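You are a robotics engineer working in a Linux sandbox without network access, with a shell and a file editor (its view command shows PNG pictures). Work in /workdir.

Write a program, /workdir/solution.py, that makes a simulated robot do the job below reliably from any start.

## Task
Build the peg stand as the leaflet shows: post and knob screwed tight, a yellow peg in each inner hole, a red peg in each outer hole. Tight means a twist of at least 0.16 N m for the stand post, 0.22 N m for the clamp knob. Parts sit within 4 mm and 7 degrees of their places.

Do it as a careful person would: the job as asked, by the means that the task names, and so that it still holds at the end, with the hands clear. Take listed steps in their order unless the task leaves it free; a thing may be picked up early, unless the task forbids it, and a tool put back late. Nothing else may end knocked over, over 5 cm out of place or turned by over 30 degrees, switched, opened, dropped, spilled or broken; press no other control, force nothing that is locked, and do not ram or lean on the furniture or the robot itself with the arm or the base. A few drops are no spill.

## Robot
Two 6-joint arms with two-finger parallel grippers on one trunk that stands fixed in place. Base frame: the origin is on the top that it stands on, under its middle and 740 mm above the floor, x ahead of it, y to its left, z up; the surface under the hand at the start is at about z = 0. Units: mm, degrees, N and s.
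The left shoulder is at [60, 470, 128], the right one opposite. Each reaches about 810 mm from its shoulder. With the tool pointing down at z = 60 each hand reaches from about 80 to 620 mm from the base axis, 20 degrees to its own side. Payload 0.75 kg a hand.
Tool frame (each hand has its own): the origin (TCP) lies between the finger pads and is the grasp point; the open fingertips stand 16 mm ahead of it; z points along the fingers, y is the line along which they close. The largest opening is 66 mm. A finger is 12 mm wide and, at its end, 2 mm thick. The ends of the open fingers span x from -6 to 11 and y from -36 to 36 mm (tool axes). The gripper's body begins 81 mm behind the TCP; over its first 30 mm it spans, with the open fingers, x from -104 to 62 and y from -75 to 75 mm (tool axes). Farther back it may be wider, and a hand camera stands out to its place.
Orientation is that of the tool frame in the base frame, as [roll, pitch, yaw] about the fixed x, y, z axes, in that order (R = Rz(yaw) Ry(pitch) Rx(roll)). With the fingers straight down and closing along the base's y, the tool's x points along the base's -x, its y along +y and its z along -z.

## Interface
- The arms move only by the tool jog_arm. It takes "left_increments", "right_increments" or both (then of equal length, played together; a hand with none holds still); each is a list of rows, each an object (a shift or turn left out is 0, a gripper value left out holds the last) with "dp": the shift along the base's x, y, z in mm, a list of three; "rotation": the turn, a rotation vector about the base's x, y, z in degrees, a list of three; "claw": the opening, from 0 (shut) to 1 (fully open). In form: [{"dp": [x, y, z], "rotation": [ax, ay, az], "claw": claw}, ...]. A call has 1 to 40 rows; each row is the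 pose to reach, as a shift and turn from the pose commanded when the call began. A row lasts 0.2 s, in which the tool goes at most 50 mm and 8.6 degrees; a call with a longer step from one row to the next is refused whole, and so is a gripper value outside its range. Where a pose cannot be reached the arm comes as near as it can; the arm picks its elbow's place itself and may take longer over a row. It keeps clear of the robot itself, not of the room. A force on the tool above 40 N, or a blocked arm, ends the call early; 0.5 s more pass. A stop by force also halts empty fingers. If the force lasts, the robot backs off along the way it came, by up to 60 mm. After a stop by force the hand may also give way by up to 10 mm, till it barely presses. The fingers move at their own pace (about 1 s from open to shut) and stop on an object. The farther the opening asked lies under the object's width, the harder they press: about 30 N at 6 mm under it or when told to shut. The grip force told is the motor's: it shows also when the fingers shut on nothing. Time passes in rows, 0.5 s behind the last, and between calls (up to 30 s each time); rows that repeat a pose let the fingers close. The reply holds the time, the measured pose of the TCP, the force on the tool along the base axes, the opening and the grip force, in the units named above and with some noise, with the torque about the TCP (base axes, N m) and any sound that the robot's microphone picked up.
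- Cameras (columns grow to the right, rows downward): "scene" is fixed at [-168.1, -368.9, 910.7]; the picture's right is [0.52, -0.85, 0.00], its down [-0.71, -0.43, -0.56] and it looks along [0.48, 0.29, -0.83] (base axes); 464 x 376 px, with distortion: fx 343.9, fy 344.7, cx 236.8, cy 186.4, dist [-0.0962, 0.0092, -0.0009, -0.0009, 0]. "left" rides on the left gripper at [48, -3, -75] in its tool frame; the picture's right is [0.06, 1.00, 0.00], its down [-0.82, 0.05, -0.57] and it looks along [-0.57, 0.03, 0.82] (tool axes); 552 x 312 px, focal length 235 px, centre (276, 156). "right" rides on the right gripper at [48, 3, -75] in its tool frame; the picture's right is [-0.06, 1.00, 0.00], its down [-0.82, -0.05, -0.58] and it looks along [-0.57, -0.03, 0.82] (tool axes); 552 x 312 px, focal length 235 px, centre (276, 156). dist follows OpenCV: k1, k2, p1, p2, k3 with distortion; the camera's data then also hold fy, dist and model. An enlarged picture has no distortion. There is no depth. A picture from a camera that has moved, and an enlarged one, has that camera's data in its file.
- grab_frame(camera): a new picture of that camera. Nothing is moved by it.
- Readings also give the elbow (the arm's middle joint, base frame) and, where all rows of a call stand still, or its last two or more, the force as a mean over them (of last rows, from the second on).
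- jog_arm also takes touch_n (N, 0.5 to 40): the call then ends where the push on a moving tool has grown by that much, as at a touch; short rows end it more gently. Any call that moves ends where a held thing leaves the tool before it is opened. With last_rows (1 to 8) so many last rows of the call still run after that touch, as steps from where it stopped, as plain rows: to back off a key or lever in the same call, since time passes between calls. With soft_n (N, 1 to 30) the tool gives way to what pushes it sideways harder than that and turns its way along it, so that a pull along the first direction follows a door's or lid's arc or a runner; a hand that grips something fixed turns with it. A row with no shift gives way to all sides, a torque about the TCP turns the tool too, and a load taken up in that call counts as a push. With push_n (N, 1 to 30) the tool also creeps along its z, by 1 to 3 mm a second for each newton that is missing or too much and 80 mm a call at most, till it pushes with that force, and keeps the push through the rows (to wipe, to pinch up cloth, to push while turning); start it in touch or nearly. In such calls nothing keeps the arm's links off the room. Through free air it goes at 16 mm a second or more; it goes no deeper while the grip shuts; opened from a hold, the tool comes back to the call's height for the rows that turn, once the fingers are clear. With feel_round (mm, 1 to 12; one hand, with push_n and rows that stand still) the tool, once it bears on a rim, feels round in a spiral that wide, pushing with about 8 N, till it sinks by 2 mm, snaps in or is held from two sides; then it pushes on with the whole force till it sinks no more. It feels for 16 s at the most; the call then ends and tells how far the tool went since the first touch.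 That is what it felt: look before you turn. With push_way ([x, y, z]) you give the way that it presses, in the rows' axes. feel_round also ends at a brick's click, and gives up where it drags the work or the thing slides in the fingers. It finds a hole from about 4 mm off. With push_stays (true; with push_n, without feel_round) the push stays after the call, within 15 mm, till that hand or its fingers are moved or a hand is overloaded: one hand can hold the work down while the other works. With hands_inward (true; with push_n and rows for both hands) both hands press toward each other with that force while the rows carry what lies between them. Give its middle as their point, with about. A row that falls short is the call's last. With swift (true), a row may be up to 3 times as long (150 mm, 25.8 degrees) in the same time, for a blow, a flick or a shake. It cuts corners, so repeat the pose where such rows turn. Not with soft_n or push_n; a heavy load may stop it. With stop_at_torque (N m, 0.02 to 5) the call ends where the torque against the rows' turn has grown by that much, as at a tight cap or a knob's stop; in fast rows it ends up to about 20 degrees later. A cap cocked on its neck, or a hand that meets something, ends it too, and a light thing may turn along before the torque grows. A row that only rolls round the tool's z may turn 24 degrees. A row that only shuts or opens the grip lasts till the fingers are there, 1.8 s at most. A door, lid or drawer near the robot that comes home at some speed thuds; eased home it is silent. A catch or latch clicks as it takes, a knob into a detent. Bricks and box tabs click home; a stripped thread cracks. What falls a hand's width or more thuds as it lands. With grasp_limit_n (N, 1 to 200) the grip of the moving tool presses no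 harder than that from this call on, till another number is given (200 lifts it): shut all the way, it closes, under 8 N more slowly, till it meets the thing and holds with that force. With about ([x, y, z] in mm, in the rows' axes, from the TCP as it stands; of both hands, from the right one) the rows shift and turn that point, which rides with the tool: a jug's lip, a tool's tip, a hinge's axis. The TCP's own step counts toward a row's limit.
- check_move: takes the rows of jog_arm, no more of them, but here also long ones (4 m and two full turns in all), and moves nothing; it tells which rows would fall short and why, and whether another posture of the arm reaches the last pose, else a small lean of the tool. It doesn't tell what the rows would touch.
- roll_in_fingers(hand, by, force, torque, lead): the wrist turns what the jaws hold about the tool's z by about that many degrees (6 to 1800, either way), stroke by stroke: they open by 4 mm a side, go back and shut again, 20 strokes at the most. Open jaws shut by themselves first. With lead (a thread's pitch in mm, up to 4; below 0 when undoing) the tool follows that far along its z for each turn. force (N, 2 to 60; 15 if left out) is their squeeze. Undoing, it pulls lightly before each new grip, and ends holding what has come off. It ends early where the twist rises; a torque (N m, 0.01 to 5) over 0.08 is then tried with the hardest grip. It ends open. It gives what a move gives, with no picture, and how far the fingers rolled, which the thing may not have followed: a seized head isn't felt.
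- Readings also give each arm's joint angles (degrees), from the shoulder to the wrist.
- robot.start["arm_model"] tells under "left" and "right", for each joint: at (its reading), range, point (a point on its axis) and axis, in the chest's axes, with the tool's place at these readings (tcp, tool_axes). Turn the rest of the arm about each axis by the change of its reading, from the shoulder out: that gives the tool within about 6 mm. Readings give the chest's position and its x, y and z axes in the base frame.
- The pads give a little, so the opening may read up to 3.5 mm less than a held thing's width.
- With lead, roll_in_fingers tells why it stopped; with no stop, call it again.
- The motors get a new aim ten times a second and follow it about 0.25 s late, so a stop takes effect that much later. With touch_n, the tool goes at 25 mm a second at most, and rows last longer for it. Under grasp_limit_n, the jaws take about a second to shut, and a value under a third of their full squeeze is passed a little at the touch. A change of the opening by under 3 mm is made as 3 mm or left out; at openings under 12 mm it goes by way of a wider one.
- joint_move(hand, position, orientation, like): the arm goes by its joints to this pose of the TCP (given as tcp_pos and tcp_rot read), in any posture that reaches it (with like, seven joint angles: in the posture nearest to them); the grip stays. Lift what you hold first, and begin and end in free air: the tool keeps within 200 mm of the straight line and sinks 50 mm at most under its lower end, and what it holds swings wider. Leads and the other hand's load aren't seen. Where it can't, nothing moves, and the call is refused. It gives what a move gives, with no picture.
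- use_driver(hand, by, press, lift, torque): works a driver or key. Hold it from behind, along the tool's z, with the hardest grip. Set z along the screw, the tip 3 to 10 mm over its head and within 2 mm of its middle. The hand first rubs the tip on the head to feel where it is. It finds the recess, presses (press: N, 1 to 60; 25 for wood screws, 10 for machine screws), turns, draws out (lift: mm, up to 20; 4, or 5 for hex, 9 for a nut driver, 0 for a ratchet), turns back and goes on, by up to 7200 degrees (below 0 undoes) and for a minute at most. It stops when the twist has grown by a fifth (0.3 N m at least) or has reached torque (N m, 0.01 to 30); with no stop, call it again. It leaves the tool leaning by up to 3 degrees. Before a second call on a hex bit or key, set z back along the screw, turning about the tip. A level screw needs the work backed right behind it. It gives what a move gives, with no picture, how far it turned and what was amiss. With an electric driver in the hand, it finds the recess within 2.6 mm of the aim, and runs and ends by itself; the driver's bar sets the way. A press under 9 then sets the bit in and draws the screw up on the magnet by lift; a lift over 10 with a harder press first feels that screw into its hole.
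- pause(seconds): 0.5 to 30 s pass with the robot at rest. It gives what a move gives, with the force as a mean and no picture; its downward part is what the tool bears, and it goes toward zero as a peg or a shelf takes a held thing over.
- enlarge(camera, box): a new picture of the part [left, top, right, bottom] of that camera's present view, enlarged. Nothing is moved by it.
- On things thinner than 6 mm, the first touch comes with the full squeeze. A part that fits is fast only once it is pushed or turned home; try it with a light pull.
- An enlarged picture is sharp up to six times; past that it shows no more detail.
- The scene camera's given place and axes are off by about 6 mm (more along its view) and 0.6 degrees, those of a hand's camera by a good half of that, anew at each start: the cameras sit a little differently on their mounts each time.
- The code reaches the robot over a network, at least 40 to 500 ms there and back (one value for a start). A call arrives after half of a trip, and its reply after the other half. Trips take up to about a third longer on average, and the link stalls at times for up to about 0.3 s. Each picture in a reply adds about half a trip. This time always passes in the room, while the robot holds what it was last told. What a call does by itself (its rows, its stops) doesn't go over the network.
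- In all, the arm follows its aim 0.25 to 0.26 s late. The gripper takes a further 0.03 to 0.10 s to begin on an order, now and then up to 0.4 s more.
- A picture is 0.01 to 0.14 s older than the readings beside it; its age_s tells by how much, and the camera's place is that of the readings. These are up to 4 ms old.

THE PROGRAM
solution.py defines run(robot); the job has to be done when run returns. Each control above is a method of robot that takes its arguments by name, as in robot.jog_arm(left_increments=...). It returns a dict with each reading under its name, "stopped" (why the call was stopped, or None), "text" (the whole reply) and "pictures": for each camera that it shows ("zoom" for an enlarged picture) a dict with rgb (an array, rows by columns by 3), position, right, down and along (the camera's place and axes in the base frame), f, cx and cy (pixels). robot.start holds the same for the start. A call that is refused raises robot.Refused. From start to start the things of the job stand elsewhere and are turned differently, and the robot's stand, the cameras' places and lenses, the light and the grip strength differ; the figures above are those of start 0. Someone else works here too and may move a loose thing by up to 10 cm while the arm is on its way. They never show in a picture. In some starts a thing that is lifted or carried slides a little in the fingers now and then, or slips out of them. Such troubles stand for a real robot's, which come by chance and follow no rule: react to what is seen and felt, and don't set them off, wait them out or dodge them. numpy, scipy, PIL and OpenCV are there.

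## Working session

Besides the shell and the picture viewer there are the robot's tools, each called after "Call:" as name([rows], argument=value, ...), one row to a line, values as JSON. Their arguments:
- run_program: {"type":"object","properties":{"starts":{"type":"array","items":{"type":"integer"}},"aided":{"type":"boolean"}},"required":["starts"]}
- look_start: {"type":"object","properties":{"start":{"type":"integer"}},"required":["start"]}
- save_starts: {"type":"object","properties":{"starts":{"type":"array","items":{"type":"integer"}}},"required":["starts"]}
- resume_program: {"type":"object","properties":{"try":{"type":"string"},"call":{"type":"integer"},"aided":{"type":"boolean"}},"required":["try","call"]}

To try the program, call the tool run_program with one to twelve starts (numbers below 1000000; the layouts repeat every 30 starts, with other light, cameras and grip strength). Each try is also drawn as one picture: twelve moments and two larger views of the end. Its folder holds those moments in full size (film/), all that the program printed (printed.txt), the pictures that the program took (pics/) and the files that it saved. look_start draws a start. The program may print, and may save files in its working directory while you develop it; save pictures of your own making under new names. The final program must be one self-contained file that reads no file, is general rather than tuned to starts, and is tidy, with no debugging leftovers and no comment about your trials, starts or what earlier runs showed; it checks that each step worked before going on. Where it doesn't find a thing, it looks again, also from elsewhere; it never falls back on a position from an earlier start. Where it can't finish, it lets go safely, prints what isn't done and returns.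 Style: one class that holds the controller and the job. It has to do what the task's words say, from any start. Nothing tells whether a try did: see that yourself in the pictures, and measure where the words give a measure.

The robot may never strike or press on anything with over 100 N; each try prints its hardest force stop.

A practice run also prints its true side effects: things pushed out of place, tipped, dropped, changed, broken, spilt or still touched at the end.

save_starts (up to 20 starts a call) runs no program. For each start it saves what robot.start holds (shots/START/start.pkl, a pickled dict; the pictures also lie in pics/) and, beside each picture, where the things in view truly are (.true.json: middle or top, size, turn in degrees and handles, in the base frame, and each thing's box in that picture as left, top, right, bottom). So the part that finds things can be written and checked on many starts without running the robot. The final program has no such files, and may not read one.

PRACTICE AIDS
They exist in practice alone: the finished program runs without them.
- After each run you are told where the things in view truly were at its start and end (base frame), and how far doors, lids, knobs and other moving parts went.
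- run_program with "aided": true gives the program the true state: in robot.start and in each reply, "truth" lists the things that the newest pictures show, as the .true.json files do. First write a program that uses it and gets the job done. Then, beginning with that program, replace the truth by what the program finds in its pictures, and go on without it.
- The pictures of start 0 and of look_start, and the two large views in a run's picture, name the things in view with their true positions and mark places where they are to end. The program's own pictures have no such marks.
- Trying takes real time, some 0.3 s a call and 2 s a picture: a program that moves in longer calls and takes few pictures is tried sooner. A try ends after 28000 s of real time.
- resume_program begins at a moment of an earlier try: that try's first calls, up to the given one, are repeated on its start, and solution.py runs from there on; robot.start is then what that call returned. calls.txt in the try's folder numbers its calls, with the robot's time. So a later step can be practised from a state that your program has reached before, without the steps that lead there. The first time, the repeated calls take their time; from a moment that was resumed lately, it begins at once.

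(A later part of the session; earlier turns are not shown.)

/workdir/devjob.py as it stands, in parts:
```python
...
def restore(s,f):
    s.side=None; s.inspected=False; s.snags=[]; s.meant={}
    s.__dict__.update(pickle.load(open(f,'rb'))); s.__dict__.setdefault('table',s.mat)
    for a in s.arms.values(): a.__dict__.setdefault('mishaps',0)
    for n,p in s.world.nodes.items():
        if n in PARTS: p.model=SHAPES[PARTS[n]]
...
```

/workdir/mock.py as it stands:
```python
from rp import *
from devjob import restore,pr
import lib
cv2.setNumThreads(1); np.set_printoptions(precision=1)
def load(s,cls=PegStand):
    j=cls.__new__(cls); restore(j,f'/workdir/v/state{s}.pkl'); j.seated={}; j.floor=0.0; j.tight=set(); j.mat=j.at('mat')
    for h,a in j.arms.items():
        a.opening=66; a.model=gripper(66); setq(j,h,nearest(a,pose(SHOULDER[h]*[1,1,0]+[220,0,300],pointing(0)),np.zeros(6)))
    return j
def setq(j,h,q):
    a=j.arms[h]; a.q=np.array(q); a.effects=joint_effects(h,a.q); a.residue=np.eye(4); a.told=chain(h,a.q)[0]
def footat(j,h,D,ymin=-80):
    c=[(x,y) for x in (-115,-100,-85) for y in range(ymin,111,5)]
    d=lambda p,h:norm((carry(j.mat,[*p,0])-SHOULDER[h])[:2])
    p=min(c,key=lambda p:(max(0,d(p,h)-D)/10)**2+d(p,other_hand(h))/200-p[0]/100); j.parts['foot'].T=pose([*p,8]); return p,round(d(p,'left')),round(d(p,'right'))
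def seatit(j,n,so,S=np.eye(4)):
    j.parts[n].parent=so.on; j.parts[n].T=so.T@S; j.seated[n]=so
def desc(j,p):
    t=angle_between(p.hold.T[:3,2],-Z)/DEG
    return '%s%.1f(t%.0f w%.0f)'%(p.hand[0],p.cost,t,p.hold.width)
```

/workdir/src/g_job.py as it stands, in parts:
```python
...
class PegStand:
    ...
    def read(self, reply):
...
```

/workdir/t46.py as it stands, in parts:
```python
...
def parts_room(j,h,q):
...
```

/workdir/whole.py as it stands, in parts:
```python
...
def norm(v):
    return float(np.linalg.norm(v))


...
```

```bash
cd /workdir; cat src/k_stand.py
```

```text
    # ------------------------------------------------------------ the foot and the screws

    def approach(self, name, hands, tools, opening, extra):
        """Brings a hand before the best of the tool's poses (in the frame of a part of the stand), each with an extra cost.

        Gives the hand and that pose."""
        tools, hold = self.at(name) @ tools, Record(T=pose(), opening=opening)
        stances = [self.stances(hand, None, tools, [hold], 25.0, extra(hand, tools)).best(0) for hand in hands]
        stance = min(filter(None, stances), key=lambda stance: stance.cost, default=None)
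        if not stance:
            raise Trouble(f"no hand can get at the {name}")
        tool = inverse(self.at(name)) @ stance.frame
        self.park(other_hand(stance.hand))
        self.set_jaws(stance.hand, 66)
        self.travel(stance.hand, stance.backed)
        self.see_again(stance.hand, name, 4)
        self.set_jaws(stance.hand, opening)
        return stance.hand, tool

    def press(self, hand, way, force=20, outward=0.0):
        """Presses down; outward makes up for the tool's drift toward the shoulder."""
        shift = outward * unit((self.at(hand)[:3, 3] - SHOULDER[hand]) * [1, 1, 0]) - way * Z
        self.glide(hand, shifted(self.at(hand), shift), pace=2.5, push=-force * Z)

    def lift_off(self, hand):
        self.retreat(hand, up=20, pace=6)
        self.retreat(hand, back=35, pace=20)

    def hold_foot(self, hand):
        """Presses the foot down on the mat with shut fingers."""
        axes = pointing(*np.mgrid[0:360:15, 25:56:10].reshape(2, -1) * DEG)
        toward = bearing(carry(inverse(self.at("foot")), SHOULDER[hand]))
        tools = np.concatenate([pose(tip - axes @ FINGERTIP, axes) for tip in hinge(Z, toward + np.array([-30, 0, 30]) * DEG) @ [55, 0, 21]])
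        tool = self.approach("foot", [hand], tools, 3, lambda _, tools: 3 * tools[:, 2, 2] ** 2)[1]
        self.glide(hand, shifted(self.at("foot") @ tool, 2 * Z), pace=8)
        self.press(hand, 10)

    def press_home(self, name):
        """Presses a peg that stands proud into its hole with shut fingers, harder at each try."""
        socket = self.seated[name]
        socket.presses += 1
        axes = pointing(*np.mgrid[0:360:15, 10:56:15].reshape(2, -1) * DEG)
        tools = pose((PEG_HEAD[-1][1] + 5) * Z - axes @ (FINGERTIP + 5 * X), axes)
        hand, tool = self.approach(name, HANDS, tools, 3, lambda _, tools: 2 - 2 * tools[:, 2, 2] ** 2)
        for height, pace in ((9, 8), (2, 3)):
            self.glide(hand, shifted(self.at(name) @ tool, height * Z), pace)
        self.glide(hand, shifted(self.at(hand), ((self.at(name) @ tool - self.at(hand))[2, 3] - 5) * Z), 3)
        self.press(hand, socket.proud + 2, 4 + 4 * socket.presses, outward=1.2)
        self.lift_off(hand)
        self.check_seat(hand, name)

    def reviewer(self, name):
        """The hand that is best placed to look at a part of the stand; the other makes way."""
        hand = min(HANDS, key=lambda h: abs(norm(self.at(name)[:3, 3] - SHOULDER[h]) - 520))
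        self.park(other_hand(hand))
        return hand

    def seek_in_place(self, name):
        """Sees whether a lost part has fallen into the place for which it was meant."""
        socket = self.seated[name] = self.meant.pop(name)
        self.parts[name] = put(self.world, name, socket.on, socket.T, np.zeros(6), SHAPES[PARTS[name]])
        try:
            self.check_seat(self.reviewer(name), name)
        except Trouble:
            self.seated.pop(name, None)
            raise

    def see_again(self, hand, name, moved):
        """Sees a part of the stand, which may have moved."""
        self.steady(moved)
        view = self.picture(hand, carry(self.at(name), self.parts[name].model.corners), 15)
        if self.match(view, "foot", shifted(self.parts["foot"].T, ring(2 * moved, 0, 5)))[name] < FITS:
            self.lose("foot")

    def overlook_stand(self, turns=()):
        """How well the stand's parts fit a picture from the fixed camera; the hub may have made one of the turns."""
        self.steady(3)
        names = ["foot", *self.seated]
        view = self.picture("scene", np.vstack([carry(self.at(name), self.parts[name].model.corners) for name in names]), 30)
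        fits = self.match(view, "hub", [self.parts["hub"].T @ spin(Z, angle) for angle in turns if "hub" in names])
        return {name: fits[name] for name in names if name in fits}

    def seek_stand(self):
        """Seeks the foot with all that stands on it: with the fixed camera, then with the hands out of its way, then from above."""
        foot, self.side = self.parts["foot"], None
        for attempt in range(3):
            views = []
            for hand in HANDS * (attempt > 0):
                with contextlib.suppress(Trouble):
                    self.park(hand)
                    self.floor = STAND_HEIGHT * bool(self.seated)
                    views += [self.look_down(hand, spot) for spot in SPOTS[hand] * (attempt > 1)]
                    self.park(hand)
                self.floor = 0.0
            x, y = self.lost["foot"]
            views += self.overlook((x - 170, x + 170, y - 170, y + 170), (-230, 200, -330, 330))
            for view in views:
                colour_maps(view)
            others = [(part.model, self.at(name, "mat")) for name, part in self.parts.items() if name not in self.family("foot")]
            found = find_part(views, "foot", others, 0.45)
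            if found:
                put(self.world, "foot", "mat", found.T @ spin(Z, bearing(foot.T[:3, 0]) - bearing(found.T[:3, 0])), spread(3, (1, 1, 0)))
                if np.mean([*self.overlook_stand(np.arange(8, 360, 8) * DEG).values()] or 0) > FITS:
                    del self.lost["foot"]
                    return
        raise Trouble("cannot find the foot")

    def in_the_way(self, sites):
        """For each loose part, whether the foot would meet it on its way to each of the sites (in the mat's frame)."""
        here, meets = self.at("foot", "mat")[:3, 3], {}
        for name in self.parts.keys() - self.family("foot"):
            points = carry(self.at(name, "mat"), self.parts[name].model.skin[::4])
            distances = distance_to_way(points, here, sites[:, None]).min(1)
            meets[name] = distances < min(FOOT_RADIUS + 8, distance_to_way(points, here, here).min() - 1)
        return meets

    def site(self, hand, distance):
        """The place on the mat to which the foot should go to be within a distance of a shoulder."""
        here = self.at("foot", "mat")[:3, 3]
        sites = np.array([(x, y, MAT_TOP) for x in range(-120, -39, 8) for y in range(-76, 109, 4)])
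        own, other = (np.linalg.norm((carry(self.mat, sites) - SHOULDER[h])[:, :2], axis=1) for h in (hand, other_hand(hand)))
        cost = ((own - distance).clip(0) / 10) ** 2 + other / 200 + np.linalg.norm(sites - here, axis=1) / 300
        return sites[np.argmin(cost + ((-85 - sites[:, 0]).clip(0) / 30) ** 2 + 0.6 * sum(self.in_the_way(sites).values()))]

    def stands_near(self, hand, distance):
        here, goal = self.at("foot", "mat")[:3, 3], self.site(hand, distance)
        now, best = np.linalg.norm((carry(self.mat, [here, goal]) - SHOULDER[hand])[:, :2], axis=1)
        return now < max(distance, best) + 11 and here[0] > -135

    def slide_stand(self, side, distance):
        """Clears the way, and draws the foot, by its stud or by the post, to within a distance of a shoulder."""
        site = self.site(side, distance)
        for name, meets in sorted(self.in_the_way(site[None]).items()):
            if meets[0]:
                stance = self.any_pick(name)
                self.pick(name, stance)
                return self.put_aside(stance.hand)
        way = (carry(self.mat, site) - self.at("foot")[:3, 3]) * [1, 1, 0]
        width, height, tilts = (22, 62, (52, 58, 64, 70)) if "post" in self.seated else (7.2, 37, (0, 15, 30))
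        tools = np.concatenate([ROUND @ pose(height * Z, pointing(0, tilt * DEG, roll)) @ pose(-8 * Z)
                                for tilt in tilts for roll in (0, math.pi)])

        def at_the_end(hand, tools):
            wrists = (shifted(tools, way) @ pose(-(BACK + HAND_LENGTH + 20) * Z))[:, :3, 3]
            cramped = ((55 - clearance(TRUNK.planes, wrists)).clip(0) / 15) ** 2
            return awkwardness(reach(self.arms[hand], shifted(tools, way))).min(-1) + cramped + 0.5 * (tools[:, :3, 0] @ unit(way)) ** 2

        hand, tool = self.approach("foot", HANDS, tools, width + 22, at_the_end)
        self.glide(hand, self.at("foot") @ tool @ pose(-20 * Z), pace=8)
        self.see_again(hand, "foot", 1)
        self.glide(hand, self.at("foot") @ tool, pace=4)
        self.settle(hand, self.at("foot") @ tool, 1.9)
        self.grip(hand, "foot", width)
        end, pull = shifted(self.at(hand), way + 2 * Z), 3 * unit(way)
        for _ in range(4):
            self.glide(hand, end, pace=7, push=pull + 4 * Z)
            short = (end - self.at(hand))[:3, 3] * [1, 1, 0]
            pull = pull * (pull @ short > 0) + 0.2 * short
            if norm(short) < 6:
                break
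        self.glide(hand, self.at(hand))
        put(self.world, "foot", "mat", self.at(hand, "mat") @ inverse(tool), spread(3, (1, 1, 0)))
        self.set_jaws(hand, 66)
        self.retreat(hand, back=BACK)
        hand_over(self.world, "foot", None)
        self.see_mat(8)
        hand_over(self.world, "foot", "mat")
        self.see_again(hand, "foot", 4)

    def twist(self, hand):
        """The torque (N m) with which the tool tightens a screw, less the last joint's friction."""
        return -self.arms[hand].torque @ self.arms[hand].told[:3, 2] - ROLL_FRICTION

    def over_head(self, hand, name, above):
        """The tool's pose, rolled as it is, along a screw's axis and so far above its head."""
        R = self.at(hand)[:3, :3]
        return pose(carry(self.at(name), (SCREWS[name].height + above) * Z), shortest_turn(R[:, 2], -self.at("foot")[:3, 2]) @ R)

    def take_head(self, hand, name, roll, force):
        """Opens the fingers, rolls the wrist back, and takes a screw's head by its middle."""
        self.set_jaws(hand, SCREWS[name].width + 16)
        if norm((self.at(hand) - self.over_head(hand, name, 0))[:2, 3]) > 4:
            self.settle(hand, self.over_head(hand, name, 0), 2)
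        self.roll(hand, roll - self.arms[hand].q[5], 22 * DEG)
        loosen(self.world, name, spread(0.5, (0.3, 0.3, 0)))
        if self.look(hand, name)[name] < FITS:
            self.see_again(hand, name, 5)
        self.settle(hand, self.over_head(hand, name, 0), 1.1)
        self.grip(hand, name, SCREWS[name].width, force)

    def stroke(self, hand, name):
        """Turns a screw with a light grip once as far as the wrist goes, and tells whether it has come to bear."""
        arm = self.arms[hand]
        self.take_head(hand, name, -STROKE / 2, 20)
        start = arm.q[5]
        stopped = self.roll(hand, STROKE / 2 - start, 12 * DEG, push=-3 * Z, stop_at_torque=0.12)["stopped"]
        self.parts[name].T = self.parts[name].T @ pose((start - arm.q[5]) / (2 * math.pi) * SCREWS[name].pitch * Z)
        return bool(stopped)

    def tighten(self, hand, name):
        """Turns a screw on with a hard grip, a little at a time, and tells whether it has taken ample twist."""
        spec, twists = SCREWS[name], [0.0]
        self.press(other_hand(hand), 5)
        self.take_head(hand, name, 0, 200)
        while max(twists) < spec.twist + 0.14 and len(twists) < 14 and self.arms[hand].opening > spec.width - 5:
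            self.roll(hand, 6 * DEG, 2 * DEG, push=-3 * Z)
            twists.append(self.twist(hand))
        return max(twists) > spec.twist + (0.14 if len(twists) < 14 else 0.06)

    def screw(self, name):
        """Screws a part down from above, stroke by stroke, while the other hand holds the foot."""
        hand, helper, wide = "left", "right", SCREWS[name].width + 16
        self.hold_foot(helper)
        try:
            self.set_jaws(hand, wide)
            self.steady()
            centre = carry(self.at(name), (SCREWS[name].height + 50) * Z)
            leaning = pose(centre, pointing(bearing(centre - SHOULDER[hand]), np.arange(0, 25, 8) * DEG))
            start = next((q for q in reach(self.arms[hand], leaning)[:, 0] if awkwardness(q) < 2), None)
            if start is None:
                raise Trouble(f"the {name} is out of reach")
            self.travel(hand, np.r_[start[:5], -STROKE / 2])
            self.look(hand, name)
            self.glide(hand, self.over_head(hand, name, 20))
            if any(self.stroke(hand, name) and self.tighten(hand, name) for _ in range(SCREWS[name].strokes)):
                self.tight.add(name)
        finally:
            self.set_jaws(hand, wide)
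            self.retreat(hand, up=25, pace=6)
            self.lift_off(helper)
        self.park(hand)
        self.check_seat(helper, name)
        if name not in self.tight:
            del self.seated[name]
            raise Trouble(f"the {name} does not get tight")

    # ------------------------------------------------------------ the job

    def inspect(self):
        """Takes the hands clear, and sees that the stand is whole and each peg still hangs in its hole."""
        for hand in HANDS:
            self.park(hand)
        fits = self.overlook_stand()
        if np.mean([*fits.values()] or 0) < FITS:
            self.lose("foot")
        for name in [name for name in self.seated if PARTS[name] in PEGS and fits.get(name, 0) < FITS + 0.1]:
            self.check_seat(self.reviewer(name), name)
        self.inspected = True

    def next_step(self):
        """The first thing that is still to be done, in the leaflet's order, as a function; or None."""
        if "foot" in self.lost:
            return self.seek_stand
        for name in PARTS:
            if name in self.meant and name not in self.parts:
                return functools.partial(self.seek_in_place, name)
            if name not in self.parts:
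                return functools.partial(self.seek, name, self.lost.get(name, (0, 0)))
        for name, socket in self.seated.items():
            if socket.proud and socket.presses < 4:
                return functools.partial(self.press_home, name)
        holding = next((hand for hand in HANDS if self.arms[hand].held), None)
        for kind in SEATS:
            loose = any(PARTS[name] == kind and name not in self.seated for name in PARTS)
            if not loose and (kind not in SCREWS or kind in self.tight):
                continue
            if holding:
                fitting = PARTS[self.arms[holding].held] == kind and self.arms[holding].mishaps < MOST_MISHAPS
                return functools.partial(self.fit_part, kind) if fitting else functools.partial(self.put_aside, holding)
            side = SIDES[SEATS[kind].on == "arm"]
            if side != self.side and not self.stands_near(*side):
                return functools.partial(self.slide_stand, *side)
            self.side = side
            return functools.partial(self.fit_part if loose else self.screw, kind)
        return None if self.inspected else self.inspect

    def back_out(self, hand):
        """Takes a hand out of close quarters, back along its fingers or up, where that gives it more room."""
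        arm, obstacles, T = self.arms[hand], self.obstacles(hand), self.at(hand)
        for way in (Z, -T[:3, 2])[::1 if arm.held else -1]:
            postures = [edge_toward(arm, shifted(T, length * way), arm.q)[0] for length in (0, 12, 24, 36)]
            now, *rooms = (self.room(hand, q, obstacles, load=self.load(hand)) for q in postures)
            if now < 12 and min(rooms) > now - 3 and rooms[-1] > now - 1:
                return self.glide(hand, shifted(T, 36 * way), pace=8, slack=np.inf)

    def recover(self):
        """Frees the hands after a step has failed, and sees whether the mat or the stand has moved."""
        for hand, arm in sorted(self.arms.items(), key=lambda item: bool(item[1].held)):
            if arm.held:
                arm.mishaps += 1
                self.set_jaws(hand, 0)
                if arm.opening < 6:
                    self.forget(arm.held)
            self.back_out(hand)
        self.see_mat(3)
        if "foot" in self.parts and np.mean([*self.overlook_stand().values()] or 1) < 0.8 * FITS:
            self.lost["foot"] = self.at("foot", "mat")[:2, 3]

    def work(self):
        """Does step after step, and gives up only after many of them have failed."""
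        failures, step = 0, self.survey
        while step and failures < MOST_FAILURES:
            try:
                step()
            except (Trouble, self.robot.Refused) as trouble:
                print(f"Trying again: {trouble}.")
                failures += 1
                with contextlib.suppress(Trouble, self.robot.Refused):
                    self.recover()
            step = self.next_step()
        for hand in HANDS:
            with contextlib.suppress(Trouble, self.robot.Refused):
                if self.arms[hand].held:
                    self.put_aside(hand)
                self.park(hand)
        undone = [f"{name} not in its place" for name in PARTS if name != "foot" and name not in self.seated]
        undone += [f"{name} not pressed home" for name, socket in self.seated.items() if socket.proud]
        undone += [f"{name} not tight" for name in SCREWS if name not in self.tight]
        undone += ["the finished stand not seen"] * (not self.inspected)
        print("Not done: " + ", ".join(undone) if undone else "The peg stand is built.")


def run(robot):
    PegStand(robot).work()
```

```bash
cd /workdir; cat src/j_hand.py
```

```text
    # ------------------------------------------------------------ handling the parts

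    def forget(self, name):
        """Forgets where a part is, so that it is sought again."""
        self.lost[name] = carry(self.at(name, "mat"), self.parts[name].model.middle)[:2]
        self.meant = {other: socket for other, socket in self.meant.items() if other == name}
        for other in self.family(name):
            del self.parts[other]
            self.seated.pop(other, None)
            self.tight.discard(other)
        for arm in self.arms.values():
            arm.held = None if arm.held == name else arm.held

    def lose(self, name):
        """Gives a step up because a part, or the foot with all on it, has to be sought."""
        if name == "foot":
            self.lost[name] = self.at(name, "mat")[:2, 3]
        else:
            self.forget(name)
        raise Trouble(f"the {name} is not where it was")

    def lookalikes(self, name):
        """The other poses in which a part would look nearly as it does now."""
        return self.parts[name].T @ LOOKALIKES.get(PARTS[name], ROUND[:0])

    def check_hold(self, hand):
        """Makes sure that the hand still has its part, and sees how that lies between the fingers."""
        arm = self.arms[hand]
        name = arm.held
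        loosen(self.world, name, spread((2.5, 0.2, 2.5), (1, 3, 1)), self.at(hand))
        if arm.opening < 6 or self.look(hand, name)[name] < FITS:
            self.set_jaws(hand, 0)
            if arm.opening < 6:
                self.lose(name)
            loosen(self.world, name, spread((5, 0.5, 5), (3, 4, 3)), self.at(hand))
            self.look(hand, name, spin(Y, np.r_[-48:0:8, 8:49:8] * DEG, 8 * Z) @ self.parts[name].T)

    def grip(self, hand, name, width, force=200):
        """Shuts the fingers on a part, and makes sure that they stop at its width."""
        before = self.arms[hand].opening
        self.set_jaws(hand, 0, force)
        if not -4.5 < self.arms[hand].opening - width < 2.5:
            self.set_jaws(hand, before)
            loosen(self.world, name, spread(3, 3))
            raise Trouble(f"the {name} is not rightly between the fingers")

    def pick(self, name, stance):
        """Takes a part from where it lies, or out of the other hand."""
        hand, hold, part = stance.hand, stance.hold, self.parts[name]
        arm, giver = self.arms[hand], part.parent if part.parent in HANDS else None
        if not giver:
            self.park(other_hand(hand))
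        self.set_jaws(hand, hold.opening)
        self.travel(hand, stance.backed)
        frame = pose() if giver else inverse(self.at(name)) @ stance.frame
        grasp, on_stand = frame @ hold.T, part.parent in PARTS
        planned = stance.frame @ hold.T
        for back, sd in ((20, spread((5, 5, 1.5), (2, 2, 5))), (0, spread(1, 0.5))):
            loosen(self.world, name, sd)
            fits = self.look(hand, name, self.lookalikes(name) if back else ())
            distance, angle = gap_between(planned, self.at(name) @ grasp)
            moved = distance > (30 if giver else 10) or angle > 10 * DEG
            if fits[name] < FITS + 0.18 * (moved and not on_stand) and not giver:
                self.lose(name)
            if moved:
                raise Trouble(f"the {name} lies otherwise than planned")
            stopped = self.glide(hand, self.at(name) @ grasp @ pose(-back * Z), pace=8 if back else 4)["stopped"]
        if not stopped:
            self.settle(hand, self.at(name) @ grasp, 1.6)
        try:
            if gap_between(self.at(hand), self.at(name) @ grasp)[0] > 7:
                raise Trouble(f"the {hand} hand does not get to the {name}")
            self.grip(hand, name, hold.width)
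        except Trouble:
            self.snags.extend(carry(planned, FINGERTIP + np.outer([-0.5, 0.5], hold.opening * Y)))
            raise
        if giver:
            self.let_go(giver, hand)
        elif on_stand:
            self.draw_out(hand, name)
        put(self.world, name, hand, hold.askew @ inverse(pose(R=frame[:3, :3]) @ hold.T), np.zeros(6))
        arm.held, arm.hold, arm.mishaps = name, hold, 0
        if giver:
            self.park(giver)
        else:
            self.retreat(hand, up=RISE - 20 * on_stand)
        loosen(self.world, name, spread((1.5, 0.3, 1.5), 1.5), self.at(hand))
        self.check_hold(hand)

    def draw_out(self, hand, name):
        """Begins to lift a part off the stand, and lets go if it does not come easily."""
        start = self.at(hand)
        for height in (10, 20):
            self.glide(hand, shifted(start, height * Z), pace=3, push=0 * Z)
            if self.at(hand)[2, 3] < start[2, 3] + height - 8:
                self.glide(hand, self.at(hand))
                self.set_jaws(hand, self.arms[hand].opening + 16)
                raise Trouble(f"the {name} sticks")

    def let_go(self, hand, parent):
        """Leaves the held part on another frame and backs off."""
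        arm = self.arms[hand]
        hand_over(self.world, arm.held, parent)
        arm.held = None
        self.set_jaws(hand, arm.hold.opening)
        self.retreat(hand, back=BACK)

    def bring(self, hand, posture):
        """Carries the held part to a posture, and makes sure that it still lies in the fingers as it did."""
        name, hold = self.arms[hand].held, self.held(hand)[0].T
        self.travel(hand, posture)
        self.check_hold(hand)
        if np.greater(gap_between(hold, self.at(hand, name)), (5, 6 * DEG)).any():
            raise Trouble(f"the {name} has shifted in the fingers")

    def put_down(self, stance):
        """Lowers the held part onto the mat from above its place, and lets go."""
        hand, name = stance.hand, self.arms[stance.hand].held
        for height, pace in ((10, 10), (-0.5, 2.5)):
            self.glide(hand, shifted(stance.frame, (height + stance.drop) * Z) @ self.at(hand, name), pace, push=0 * Z)
        self.let_go(hand, "mat")
        put(self.world, name, "mat", inverse(self.mat) @ stance.frame, spread(2, 2))
        self.meant = {}

    def put_aside(self, hand):
        """Puts the held part down out of the way. After a mishap it is then sought anew, and after many it is let go
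        just above the mat, however it is turned."""
        arm = self.arms[hand]
        name, anyhow = arm.held, arm.mishaps > MOST_MISHAPS
        self.park(other_hand(hand))
        stance = next(self.setdowns(hand, dangling(*self.load(hand)) if anyhow else lying(PARTS[name])), None)
        if stance is None:
            raise Trouble(f"no room to put the {name} down")
        (self.travel if anyhow else self.bring)(hand, stance.risen)
        self.put_down(stance)
        if arm.mishaps:
            self.forget(name)

    def regrip(self, giver):
        """Takes the held part anew, off the mat or with the other hand."""
        name = self.arms[giver].held
        self.park(other_hand(giver))
        stop, stance = self.change_of_grip(giver)
        self.bring(giver, stop.risen)
        if hasattr(stop, "drop"):
            self.put_down(stop)
        self.pick(name, stance)

    def steady(self, moved=1.0):
        """Starts the estimate of the stand, which may have moved, afresh from the way in which its parts must sit."""
        foot = self.parts["foot"]
        loosen(self.world, "foot", spread((moved, moved, moved / 6), (moved / 6, moved / 6, 0)))
        if ground(1.1 * foot.T[:3, 3]):
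            foot.T = pose([*foot.T[:2, 3], MAT_TOP], hinge(Z, bearing(foot.T[:3, 0])))
            reset(self.world, slice(foot.at.start + 2, foot.at.stop), spread(0.2, (0.1, 0.1, 0))[2:])
        for name in self.seated:
            seat = SEATS[PARTS[name]]
            put(self.world, name, self.seated[name].on, self.place(name), np.zeros(6))
            loosen(self.world, name, seat.play, self.at(name) @ pose(seat.pivot))

    def place(self, name):
        """The pose on its carrier that a seated part should have, turned about its axis as it is."""
        kind, socket = PARTS[name], self.seated[name]
        if kind == "arm":
            return socket.T @ spin(Y, (0 if "knob" in self.tight else 3) * DEG, SEATS[kind].pivot)
        rest = socket.proud + (name not in self.tight) * SEATS[kind].rest
        return socket.T @ pose(rest * Z, hinge(Z, bearing(self.parts[name].T[:3, 0]) - bearing(socket.T[:3, 0])))

    def watch(self, hand, point, avoid=()):
        """Brings a hand to where it sees a point of the stand from the side, and not along ways to avoid."""
        def wish(ways):
            level = unit(ways * [1, 1, 0])
            return ((np.arcsin(-ways[:, 2]) - 20 * DEG) / (14 * DEG)) ** 2 + sum(3 * (level @ way) ** 4 for way in avoid)

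        self.set_jaws(hand, 66)
        self.travel(hand, self.viewpoint(hand, point + np.array([[0, 0, 2], [0, 0, 12], [0, 0, 24]]), (175, 220), wish))

    def sight_line(self, hand, point):
        return unit((point - self.at(hand + " camera")[:3, 3]) * [1, 1, 0])

    def see_stand(self, hand, point, name=None):
        """Looks at the stand round a point; the hub may have turned, and so may the named part.

        Gives how well the parts fit, and under "stand" how well the rest of the stand does."""
        fits = self.match(self.picture(hand, [point], 60), name, self.lookalikes(name) if name else ())
        if "hub" in self.seated and "knob" not in self.tight and fits.get("hub", 1) < FITS:
            self.steady()
            turns = self.parts["hub"].T @ spin(Z, np.array([-40, -30, -20, -10, 10, 20, 30, 40]) * DEG)
            fits = self.match(self.picture(hand, [point], 110), "hub", turns)
        fits["stand"] = np.mean([fits[part] for part in ("foot", *self.seated) if part in fits and part != name] or 0)
        return fits

    def insert(self, stance, socket):
        """Puts the held part in its place under the other hand's eye, lets go, and sees that it sits."""
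        hand, helper, name = stance.hand, other_hand(stance.hand), self.arms[stance.hand].held
        seat = SEATS[PARTS[name]]

        def rest():
            turned = bearing(self.at(name, socket.on)[:3, 0]) - bearing(socket.T[:3, 0])
            turned -= seat.keyed * wrap(turned, 2 * math.pi / len(ALIKE[PARTS[name]]))
            return self.at(socket.on) @ socket.T @ pose(seat.rest * Z, hinge(Z, turned))

        def tool(height):
            return rest() @ pose(height * Z) @ self.at(hand, name)

        def offset():
            T = inverse(rest()) @ self.at(name)
            return carry(T, seat.tip) - seat.tip, norm(turn_vector(T))

        def mouth():
            return carry(rest(), seat.tip + seat.depth * Z)

        def measure(shift, turned=None):
            if self.arms[hand].opening < 6:
                self.lose(name)
            loosen(self.world, name, spread((shift, 0.1, shift), (shift / 2, 1.5 * shift, shift / 2)), self.at(hand))
            fits = self.see_stand(helper, mouth(), turned)
            if fits["stand"] < 0.8 * FITS:
                self.steady(4)
                fits = self.see_stand(helper, mouth())
            if turned and fits["stand"] < 0.8 * FITS:
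                self.lose("foot")
            if offset()[1] > 30 * DEG:
                raise Trouble(f"the {name} lies otherwise in the hand than planned")
            return min(fits[name], fits[socket.on]) > FITS

        def aim():
            for height in (9, 6, 3.5, 12, 6, 3.5, 12, 6, 3.5):
                self.glide(hand, tool(seat.depth + height), pace=4)
                miss, angle = offset()
                if height < 7 and norm(miss[:2]) < seat.aim and angle < 1.5 * DEG:
                    break

        def sink(height, spare):
            for lower in (0, 2):
                way = offset()[0][2] - height + lower
                if way > 20:
                    self.glide(hand, tool(height), pace=4, push=0 * Z)
                else:
                    self.glide(hand, shifted(self.at(hand), -way * rest()[:3, 2]), pace=2.5, push=-lower * (way < seat.snug > height) * Z)
                loosen(self.world, "foot", spread(0.7, (0.2, 0.2, 0.5)))
                loosen(self.world, socket.on, spread(0.2, 1.5 if socket.on == "hub" else 0.2))
                measure(1)
                if offset()[0][2] < height + spare:
                    return True
            return False

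        self.park(helper)
        self.travel(hand, stance.risen)
        self.meant, avoid = {name: socket}, [unit(np.cross(Z, self.at(hand)[:3, 1]))]
        for attempt in range(6):
            self.steady()
            self.check_hold(hand)
            if attempt % 2 == 0:
                self.watch(helper, mouth(), avoid)
                avoid = [self.sight_line(helper, mouth())]
            if measure(1, name):
                self.glide(hand, tool(seat.depth + 12), pace=4)
                self.match(self.picture(hand, [mouth()], 50))
                measure(0.3)
                aim()
                entered = seat.depth < 10 or sink(0.9 * seat.depth - 5.5, 3)
                if entered and (sink(seat.gap or -1.5, 3.5 + seat.gap / 4) or offset()[0][2] < seat.snug):
                    break
                self.retreat(hand, up=seat.depth + 14 - offset()[0][2], pace=5)
        else:
            raise Trouble(f"the {name} does not go in")
        self.let_go(hand, socket.on)
        self.seated[name] = socket
        self.check_seat(helper, name, in_view=True)

    def check_seat(self, hand, name, in_view=False):
        """Sees that a part sits in its place, if need be from other sides; else it counts as loose again.

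        Of a snug part, it notes how far that still has to be pressed. Pressing may tilt it, which takes two views to see."""
        seat, socket = SEATS[PARTS[name]], self.seated[name]
        pressed, avoid, socket.proud = socket.presses > 0, [self.at(socket.on)[:3, 0]] * (seat.on == "arm"), 0.0
        for side in range(3):
            self.steady(2 + side)
            loosen(self.world, name, spread((1, 1, 4), (2 + 2 * pressed, 2 + 2 * pressed, 0)))
            point = carry(self.at(name), seat.pivot)
            for _ in range(1 + pressed):
                if not in_view:
                    self.watch(hand, point, avoid)
                avoid.append(self.sight_line(hand, point))
                fits, in_view = self.see_stand(hand, point, name), False
            error = inverse(self.place(name)) @ self.parts[name].T
            miss = carry(error, seat.pivot) - seat.pivot
            upright = angle_between(error[:3, 2], Z) < (6.5 - pressed * (side < 2)) * DEG
            if fits[name] > FITS + 0.1 * (side < 2) and norm(miss[:2]) < 5 and upright:
                socket.proud = miss[2] if seat.snug and miss[2] > 1.3 + 0.4 * socket.presses else 0.0
                if -5 < miss[2] - socket.proud < 3:
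                    return
        if fits[name] < FITS:
            self.lose(name if fits["stand"] > 0.8 * FITS else "foot")
        if name in self.tight:
            self.tight.discard(name)
        else:
            del self.seated[name]
        raise Trouble(f"the {name} does not sit in its place")

    def fit_part(self, kind):
        """Brings one more part of a kind into its place."""
        hand, wanted = next((hand for hand in HANDS if self.arms[hand].held), None), None
        if not hand:
            name, wanted, stance = self.next_pick(kind)
            self.pick(name, stance or self.any_pick(name))
        for _ in range(5):
            hand = next(hand for hand in HANDS if self.arms[hand].held)
            options = [(self.insertions(hand, self.arms[hand].held, socket, self.held(hand), LEAST_ROOM - 2).best(0), socket)
                       for socket in self.sockets(kind)]
            options = [(stance.cost - 3 * (wanted is not None and (socket.on, socket.index) == (wanted.on, wanted.index)), stance, socket)
                       for stance, socket in options if stance and stance.cost < GOOD_ENOUGH + 2]
            if options:
                return self.insert(*min(options, key=lambda option: option[0])[1:])
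            self.regrip(hand)
        raise Trouble(f"no grasp puts the {kind} in its place")
```

```bash
cd /workdir; cat t46.py; sed -n 1,75p src/i_plan.py; ls runs/047_start168 | head -40; cat devjob.py | head -120
```

```text
from mock import *
lib.note=lambda *a:0
def parts_room(j,h,q):
    arm=j.arms[h]; T,(ua,fa)=true_tool(arm,arm.errors,q)[0],link_poses(h,q); m=gripper(2*round(arm.opening/2)); o=j.arms[other_hand(h)]
    sets={'trunk':TRUNK.skin,'furn':carry(j.mat,FURNITURE),'other':carry(j.at(o.hand),gripper_skin(66)),**{n:carry(j.at(n),p.model.skin) for n,p in j.parts.items()}}
    out=[]
    for n,P in sets.items():
        for bn,b,B in (('ends',m.ends,T),('bulk',m.bulk,T),('fore',FOREARM_BODY,fa)):
            c=clearance(b.planes,carry(inverse(B),P)).min()
            if c<30: out.append('%s-%s %.0f'%(bn,n,c))
    return out
if __name__=='__main__':
    j=PegStand.__new__(PegStand); restore(j,'/workdir/runs/047_start168/ck_14.pkl'); h='left'; a=j.arms[h]
    print(a.q/DEG,pr(j.at(h)),parts_room(j,h,a.q)); print(chain(h,a.q)[1], j.at('foot')[:3,3])

    # ------------------------------------------------------------ planning

    def stances(self, hand, name, frames, holds, rise, extra=0.0, least=LEAST_ROOM):
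        """How well a hand holds a part that is at any of the frames, with room to rise and to back off.

        Gives a lower bound on the cost of each hold, and a function that gives a hold's best free stance or None."""
        tools = frames @ np.array([hold.T for hold in holds])[:, None]
        extremes = np.swapaxes(inverse(self.mat) @ tools @ HAND_EXTREMES.T, -1, -2)
        above = (extremes[..., 2] > ground(extremes)).all(-1)
        q = np.full((3, *above.shape, 2, 6), np.nan)
        q[:, above] = reach(self.arms[hand], np.array([tools[above], shifted(tools[above], rise * Z), tools[above] @ pose(-BACK * Z)]))
        cost = awkwardness(q).mean(0) + np.nan_to_num(np.abs(q - q[0]).max((0, -1)) / (40 * DEG)) ** 4 + np.expand_dims(extra, -1)
        obstacles = functools.cache(lambda: self.obstacles(hand, (name, other_hand(hand))))

        @functools.cache
        def best(k):
            found = None
            for frame, wrist in cheapest(np.where(cost[k] < TOO_DEAR, cost[k], np.inf), 16 if len(holds) > 1 else 120):
                if found and cost[k, frame, wrist] > found.cost - 0.3:
                    break
                at, risen, backed = q[:, k, frame, wrist]
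                room = TRAVEL_ROOM
                for posture in (at, backed, risen):
                    if room > least:
                        room = min(room, self.room(hand, posture, obstacles(), holds[k].opening, nimble=LEAST_ROOM - 1))
                total = cost[k, frame, wrist] + max(0, LEAST_ROOM + 3 - room) / 2
                if room > least and (not found or total < found.cost):
                    found = Record(cost=total, hand=hand, hold=holds[k], frame=frames[frame], risen=risen, backed=backed)
            return found

        return Record(bound=cost.min((1, 2)), best=best)

    def sockets(self, kind):
        """The free places for a kind of part: the part that carries each, its pose on that part, and how far a
        part in it stands proud."""
        taken = [(socket.on, socket.index) for name, socket in self.seated.items() if PARTS[name] == kind]
        return [Record(on=on, index=i, T=T, proud=0.0, presses=0) for on in ("foot", *self.seated) if PARTS[on] == SEATS[kind].on
                for i, T in enumerate(SEATS[kind].places) if (on, i) not in taken]

    def insertions(self, hand, name, socket, holds, least=LEAST_ROOM):
        kind, extra = PARTS[name], 0.0
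        frames = self.at(socket.on) @ socket.T @ pose((SEATS[kind].rest + SEATS[kind].gap) * Z)
        frames = frames @ (ALIKE[kind] if SEATS[kind].keyed else ROUND)
        if kind == "hub":
            turned = np.arctan2(frames[:, 1, 0], frames[:, 0, 0]) - bearing(SHOULDER["left"] - frames[0, :3, 3])
            extra = (wrap(turned, 90 * DEG) / (15 * DEG)) ** 2
        return self.stances(hand, name, frames, holds, SEATS[kind].depth - SEATS[kind].gap + HOVER, extra, least)

    def pickups(self, hand, name, holds, least=LEAST_ROOM):
        """The stances for taking a part up; those with a fingertip where a grasp has failed cost more."""
        frames = shifted(self.at(name), min(self.sunk(name), 2.5) * Z) @ ALIKE[PARTS[name]]
        tips = np.array([frames[:, :3] @ hold.T @ np.r_[FINGERTIP + hold.opening / 2 * Y, 1] for hold in holds])
        snagged = sum(2.5 * (np.linalg.norm(tips - snag, axis=-1) < 14) for snag in self.snags)
        return self.stances(hand, name, frames, holds, RISE, snagged, least)

    def next_pick(self, kind):
        """Shares the loose parts of a kind out among the free places, and plans the hardest of these moves.

        Gives the part, its place, and the stance for picking it up, or None where it needs a change of grip."""
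        names, sockets = [name for name in PARTS if PARTS[name] == kind and name not in self.seated], self.sockets(kind)
        names = [name for name in names if self.parts[name].parent != "mat"] or names
        cost, stances = np.full((len(names), len(sockets)), 2 * TOO_DEAR), {}
        own = np.array([hold.cost + hold.lever for hold in grasps(kind)])
        for hand in HANDS:
            insertions = [self.insertions(hand, names[0], socket, grasps(kind)) for socket in sockets]
            for i, name in enumerate(names):
                pickups = self.pickups(hand, name, grasps(kind))
                for j, insertion in enumerate(insertions):
                    total, stance = cheapest_hold(own, [pickups, insertion], min(GOOD_ENOUGH, cost[i, j]))
                    if stance:
                        cost[i, j], stances[i, j] = total, stance
        i, j = max(zip(*linear_sum_assignment(cost)), key=lambda pair: cost[pair])
        return names[i], sockets[j], stances.get((i, j))

calls.pkl
calls.txt
ck_01.pkl
ck_02.pkl
ck_03.pkl
ck_04.pkl
ck_05.pkl
ck_06.pkl
ck_07.pkl
ck_08.pkl
ck_09.pkl
ck_10.pkl
ck_11.pkl
ck_12.pkl
ck_13.pkl
ck_14.pkl
ck_15.pkl
ck_16.pkl
ck_17.pkl
ck_18.pkl
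ck_19.pkl
ck_20.pkl
ck_21.pkl
ck_22.pkl
ck_23.pkl
ck_24.pkl
ck_25.pkl
ck_26.pkl
ck_27.pkl
ck_28.pkl
ck_29.pkl
ck_30.pkl
film
film.png
leads.pkl
log.txt
o
pics
printed.txt
sights.pkl
"""development wrapper: logging and checkpoints"""
from lib import *
import traceback
np.set_printoptions(linewidth=200,suppress=True,precision=1)
KIND={'weighted foot':'foot','arm hub':'hub','clamp knob':'knob','red hanging peg':'red','yellow hanging peg':'yellow','peg arm':'arm','stand post':'post'}
class Tap:
    def __init__(s,robot,n=0): s.r=robot; s.n=n; s.start=robot.start; s.Refused=robot.Refused; s.t=0; s.truth=robot.start.get('truth'); s.last=None; pickle.dump(robot.start,open('start.pkl','wb')) if not hasattr(robot,'replay') else 0
    def __getattr__(s,name):
        if name.startswith('__'): raise AttributeError(name)
        def f(**k):
            s.n+=1
            try: r=getattr(s.r,name)(**k)
            except s.Refused as e: note('REFUSED',name,e,np.array(k.get('like',[])),np.array(k.get('position',[]))); s.n-=1; raise
            s.t=r.get('time_s',s.t); s.truth=r.get('truth',s.truth); s.last=r
            if name!='enlarge':
                with open('calls.pkl','ab') as fh: pickle.dump((s.n,name,k,{a:b for a,b in r.items() if a not in('text','pictures','truth')}),fh)
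            extra=[l for l in r['text'].split('\n') if not l.startswith(('hardest press','stops so far','left_','right_','time_s','chest','left joints','right joints')) and name!='enlarge']
            if extra or r.get('stopped'): note('  <%s>'%name,r.get('stopped'),' | '.join(extra)[:300])
            return r
        return f
CUR=[None]; LOG=[]
def note(*a):
    if not LOG: LOG.append(open('log.txt','a'))
    t=CUR[0]; print('[%d %.0fs]'%(t.n,t.t) if t else '',*[round(x,2) if isinstance(x,float) else x for x in a],file=LOG[0],flush=True)
import lib; lib.note=note
def pr(T): return '%s %s'%(T[:3,3],Rotation.from_matrix(T[:3,:3]).as_euler('xyz',degrees=True))
def restore(s,f):
    s.side=None; s.inspected=False; s.snags=[]; s.meant={}
    s.__dict__.update(pickle.load(open(f,'rb'))); s.__dict__.setdefault('table',s.mat)
    for a in s.arms.values(): a.__dict__.setdefault('mishaps',0)
    for n,p in s.world.nodes.items():
        if n in PARTS: p.model=SHAPES[PARTS[n]]
class Dev(PegStand):
    def __init__(s,robot,state=None):
        tap=CUR[0]=Tap(robot)
        if state:
            restore(s,state); tap.n=s.n; s.robot=tap; getattr(lib,'upgrade',lambda s:0)(s); hasattr(robot,'replay') or s.read(robot.start)
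        else: super().__init__(tap)
    def save(s,tag):
        s.n=s.robot.n; d={k:v for k,v in s.__dict__.items() if k!='robot' and not callable(v)}
        pickle.dump(d,open(f'ck_{tag}.pkl','wb')); note('checkpoint',tag,'call',s.n)
    def rate(s,view,n,T):
        r=super().rate(view,n,T); view.rates.append(r); return r
    def match(s,view,*a,**k):
        view.rates=[]; r=super().match(view,*a,**k); im=draw(view,None)
        if view.rates:
            p,*o=view.rates; i=int(np.argmax(o))
            if o[i]>p+0.03: note('  RIVAL',a[0],i,'of',len(o),'mark %.2f -> %.2f'%(p,o[i]))
        os.makedirs('o',exist_ok=True)
        with open('sights.pkl','ab') as fh: pickle.dump((s.robot.n,{x.name:(s.at(x.name,view.camera),x.quality) for x in view.sights}),fh)
        for x in view.sights: draw(view,x.edges,im)
        cv2.imwrite('o/%04d.jpg'%s.robot.n,im,[1,85])
        note('  see',view.camera[0],'f%d'%view.f,'chi %.0f'%view.surprise,' '.join('%s:%.0f'%(x.name.replace(' fingers','F').replace(' ','').replace('yellow','y').replace('red','r'),100*x.quality) for x in view.sights if x.edges.share>0.2 and x.name!='mat'),'mat',[int(100*x.quality) for x in view.sights if x.name=='mat' and len(x.edges.points)>25])
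        return r
    def terr(s,n):
        """estimate less truth"""
        if n not in s.parts: return ''
        c=carry(s.at(n),s.parts[n].model.middle); tr=[t for t in s.robot.truth or [] if KIND.get(t['name'])==PARTS[n]]
        if not tr: return '%s at %s'%(n,c)
        t=min(tr,key=lambda t:norm(t['centre']-c))
        return '%s true %s tilt %s yaw %.0f err %s dtilt %.1f'%(n,np.array(t['centre']),t['tilt'],t['yaw'],c-t['centre'],angle_between(s.at(n)[:3,2],Z)/DEG-t['tilt'])
    def est(s,n):
        T=s.at(n); return '%s mid %s z %s yaw %.1f'%(n,carry(T,s.parts[n].model.middle),T[:3,2]/DEG,bearing(T[:3,0])/DEG)
    def err(s,h,T):
        A=s.at(h); return '%s %s'%(A[:3,3]-T[:3,3],turn_vector(A@inverse(T))/DEG)
    def F(s,h): return 'F %s M %s'%(s.arms[h].force,(s.arms[h].torque*100))
    def lead(s,h,path,push=None,**k):
        a=s.arms[h]; before=(a.q.copy(),a.lag.copy(),a.touching,a.drag.copy()); r=super().lead(h,path,push,**k)
        with open('leads.pkl','ab') as fh: pickle.dump((s.robot.n,h,before,np.array(path),push,a.q.copy(),bool(r['stopped']),a.held),fh)
        return r
    def glide(s,h,goal,*a,**k):
        d=goal[:3,3]-s.at(h)[:3,3]; r=super().glide(h,goal,*a,**k); note('   glide',h[0],d,'err',s.err(h,goal),'F',s.arms[h].force,'push' if 'push' in k else ''); return r
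    def roll(s,h,*a,**k):
        r=super().roll(h,*a,**k); note('   roll',h[0],'%.0f'%(s.arms[h].q[5]/DEG),'twist %.2f'%s.twist(h),'F',s.arms[h].force,'open',s.arms[h].opening); return r
    def set_jaws(s,h,o,*a):
        r=super().set_jaws(h,o,*a); note('   jaws',h[0],o,'->',s.arms[h].opening,r[h+'_gripper_force']); return r
    def travel(s,h,g):
        n=s.robot.n; t=time.process_time(); super().travel(h,g); note('   travel',h[0],traceback.extract_stack()[-2].name,g/DEG,'calls',s.robot.n-n,'miss %.1f'%sweep(g-s.arms[h].q),'cpu %.1f'%(time.process_time()-t))
    def look(s,h,n,*a):
        r=super().look(h,n,*a); note('    ',s.terr(n)); return r
    def see_stand(s,h,p,*a):
        r=super().see_stand(h,p,*a); n=s.arms[other_hand(h)].held or list(s.seated)[-1]; note('    ',s.terr(n))
        so=getattr(s,'socket',None)
        if so and so.on in s.parts and n in s.parts:
            T=inverse(so.T)@s.at(n,so.on); tip=SEATS[PARTS[n]].tip
            note('    ',s.terr(so.on),'| tip',carry(T,tip)-tip,'lean',T[:2,2]/DEG,'sd',np.sqrt(np.diag(doubt(s.world,n,so.on,tip))[:3]))
        return r
    def pick(s,n,st):
        note('PICK',n,st.hand,'cost %.1f'%st.cost,'w',st.hold.width,'T',st.hold.T[:3,3],'tilt %.0f'%(st.hold.tilt/DEG)); super().pick(n,st); note('  picked, slip',s.err(st.hand,s.at(n)@st.hold.T))
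    def insert(s,st,so):
        s.socket=so; note('INSERT',s.arms[st.hand].held,st.hand,so.on,so.index,'cost %.1f'%st.cost); super().insert(st,so)
    def put_down(s,st): note('PUT DOWN',st.hand,pr(inverse(s.mat)@st.frame)); super().put_down(st)
    def next_step(s):
        s.steps=getattr(s,'steps',0)+1; s.save('%02d'%s.steps); st=super().next_step()
        if st and not hasattr(st,'func'): st=functools.partial(lambda _,f=st:f(),0); st.func.__name__=st.func.__defaults__[0].__name__
        tr={KIND.get(t['name']):t for t in s.robot.truth or []}; note('  yaws',*['%s %s'%(k,tr[k]['yaw']) for k in ('foot','post','hub','knob') if k in tr])
        if st: note('STEP',st.func.__name__,st.args)
        if getattr(s,'fails',0)>=getattr(lib,'STOP_FAILS',99) or (st and getattr(lib,'STOP_AT',None) in [(st.func.__name__,st.args[0])]): raise Stop
        return st
    def recover(s):
        e=sys.exc_info()[1]; s.fails=getattr(s,'fails',0)+1
        note('TROUBLE',e,[f.name for f in traceback.extract_tb(e.__traceback__)][1:]); super().recover()
class Stop(BaseException): pass
def go(robot,state=None):
    j=Dev(robot,state)
    if state: j.survey=lambda:0; j.fails=0
    try: j.work()
    except Stop: print('stopped')
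    except Exception: note('CRASH',traceback.format_exc()); print('CRASH',traceback.format_exc()[-400:])

class Faulty(Dev):
    """drops carried parts on purpose, to exercise the recovery"""
    def plan_faults(s):
        foot=[t['centre'] for t in s.robot.truth if t['name']=='weighted foot'][0]
        s.rng=np.random.default_rng(int(abs(s.robot.start['left_tcp_pos'][0]*10+s.robot.start['right_tcp_pos'][1]*1000)))
        s.faults=lib.FAULTS(s.rng,foot); s.picks=collections.Counter(); s.due=None; note('FAULTS',s.faults,os.getcwd())
    def pick(s,n,st):
        s.due=None; loose=s.parts[n].parent=='mat'; super().pick(n,st); k=PARTS[n]
        if loose: s.picks[k]+=1; s.due=s.faults.pop((k,s.picks[k]),None)
    def swing(s,h,goal,*a):
```

```bash
cd /workdir; cat > t47.py <<'E'
from t46 import *
import glob,re
for d in sorted(glob.glob('/workdir/runs/04[4-7]_start*')):
    if not os.path.exists(d+'/log.txt'): continue
    L=open(d+'/log.txt').read().split('\n')
    ck=None
    for i,l in enumerate(L):
        m=re.search(r'checkpoint (\d+)',l)
        if m: ck=int(m.group(1))
        if 'STEP slide_stand' in l and 'right' in l:
            f=d+'/ck_%02d.pkl'%(ck+1)
            if not os.path.exists(f): continue
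            j=PegStand.__new__(PegStand); restore(j,f)
            h=min(HANDS,key=lambda h:norm(j.at(h)[:3,3]-j.at('foot')[:3,3]))
            k=next(k for k in range(i+1,len(L)) if 'checkpoint' in L[k])
            tr=next((x for x in L[k:] if 'travel '+h[0] in x or 'TROUBLE' in x),'')
            print(d[-12:],ck,h,(j.arms[h].q/DEG).round(),j.at('foot')[:2,3].round(),parts_room(j,h,j.arms[h].q),tr[-28:])
E
export OMP_NUM_THREADS=1; python t47.py
```

```text
046_start107 17 right [ 90.  11. 121. -83.  45. -62.] [239.  -4.] ['ends-post 23', 'bulk-yellow 2 24', 'fore-arm 3 28'] .6] calls 4 miss 3.9 cpu 0.5
046_start118 14 left [-43.  42.  69. -58.  85. -72.] [268. -32.] ['ends-post 23'] .5] calls 1 miss 9.5 cpu 0.1
046_start128 17 left [-43.  36.  80. -60.  78. -67.] [272. -25.] ['ends-post 20'] .5] calls 2 miss 7.2 cpu 0.1
046_start128 18 right [ 89.  45.  62. -50. 102. -64.] [268. -31.] ['bulk-trunk 23', 'fore-trunk 9', 'ends-post 23'] ] calls 6 miss 13.9 cpu 14.8
046_start133 19 right [39. 32. 86. 56. 86. 59.] [259. -33.] ['ends-red 1 29', 'bulk-red 1 23', 'ends-post 23'] .1] calls 2 miss 6.2 cpu 0.1
046_start135 25 left [-88.  38.  71.  56.  74.  81.] [299. -54.] ['bulk-trunk 14', 'fore-trunk 23', 'ends-post 24', 'bulk-arm 3 23'] .9] calls 4 miss 6.8 cpu 4.6
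046_start141 19 left [-89.  44.  63.  57.  82.  72.] [302. -44.] ['bulk-trunk 14', 'fore-trunk 13', 'ends-post 23'] 4] calls 5 miss 6.4 cpu 10.9
046_start142 18 left [-86.  54.  44.  58.  92.  74.] [320. -59.] ['ends-post 24', 'bulk-arm 2 30'] . ] calls 6 miss 5.1 cpu 3.8
046_start143 17 left [-41.  43.  67. -58.  85. -74.] [301. -38.] ['ends-post 22'] .5] calls 1 miss 5.8 cpu 0.1
046_start143 18 right [ 84.  40.  70. -53.  97. -58.] [317. -66.] ['ends-post 26'] .7] calls 5 miss 4.4 cpu 4.1
046_start146 19 right [36. 31. 89. 61. 82. 59.] [265. -37.] ['ends-post 24', 'ends-red 1 26', 'bulk-red 1 21'] .7] calls 2 miss 7.6 cpu 0.1
046_start147 18 left [-88.  41.  65.  53.  85.  77.] [270. -42.] ['bulk-trunk 8', 'fore-trunk 21', 'ends-post 19', 'bulk-arm 3 26'] 5] calls 4 miss 5.9 cpu 30.5
/046_start91 16 left [ -87.   19.  115.  -89.  -47. -125.] [271. -26.] ['bulk-trunk 26', 'ends-post 20'] 5] calls 13 miss 3.6 cpu 1.1
/046_start91 17 left [-43.  55.  44. -58. 101. -72.] [273. -34.] ['ends-post 25'] .5] calls 3 miss 6.4 cpu 0.2
/046_start94 18 left [ -83.   14.  124.  -69.  -39. -133.] [257. -31.] ['ends-post 17'] 5] calls 12 miss 4.1 cpu 0.5
047_start152 12 left [-86.  48.  56.  56.  85.  75.] [315. -55.] ['bulk-trunk 29', 'ends-post 24'] .5] calls 6 miss 3.4 cpu 6.1
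047_start159 13 left [-88.  48.  57.  55.  89.  70.] [286. -48.] ['bulk-trunk 21', 'fore-trunk 15', 'ends-post 20'] 4] calls 6 miss 8.6 cpu 16.9
047_start160 13 left [-45.  43.  67. -51.  86. -72.] [265. -26.] ['ends-post 24'] 1] calls 1 miss 12.0 cpu 0.1
047_start162 12 left [ -83.   13.  118.  -82.  -29. -115.] [253. -37.] ['ends-post 19'] .3] calls 9 miss 3.3 cpu 0.3
047_start164 13 left [ -83.   20.  115.  -71.  -36. -130.] [273. -40.] ['ends-post 20'] 6] calls 10 miss 4.9 cpu 0.3
047_start168 13 left [-88.  51.  48.  48.  98.  74.] [269. -43.] ['fore-trunk 17', 'ends-post 21', 'bulk-arm 4 29', 'fore-arm 4 20']  'park', 'travel', 'travel']
047_start169 11 left [-44.  38.  76. -60.  82. -65.] [238. -26.] ['ends-post 23'] .7] calls 1 miss 4.4 cpu 0.1
047_start170 13 left [-44.  33.  84. -64.  76. -66.] [244. -21.] ['ends-post 19'] .5] calls 2 miss 5.7 cpu 0.1
047_start174 11 left [ -83.   15.  116.  -85.  -31. -112.] [254. -31.] ['ends-post 20'] 1] calls 10 miss 3.8 cpu 0.3
047_start175 11 left [ -89.   15.  122.  -81.  -43. -129.] [233. -14.] ['ends-post 21'] 7] calls 11 miss 3.0 cpu 0.5
047_start178 16 right [ 82.   4. 137.  61. -39. 141.] [268. -41.] ['bulk-furn 26', 'ends-post 26', 'ends-yellow 3 15', 'bulk-yellow 3 14'] .9] calls 9 miss 3.3 cpu 0.5
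047_start179 12 left [-85.  39.  74.  61.  71.  79.] [311. -64.] ['bulk-trunk 26', 'ends-post 22'] .1] calls 4 miss 7.9 cpu 2.9
```

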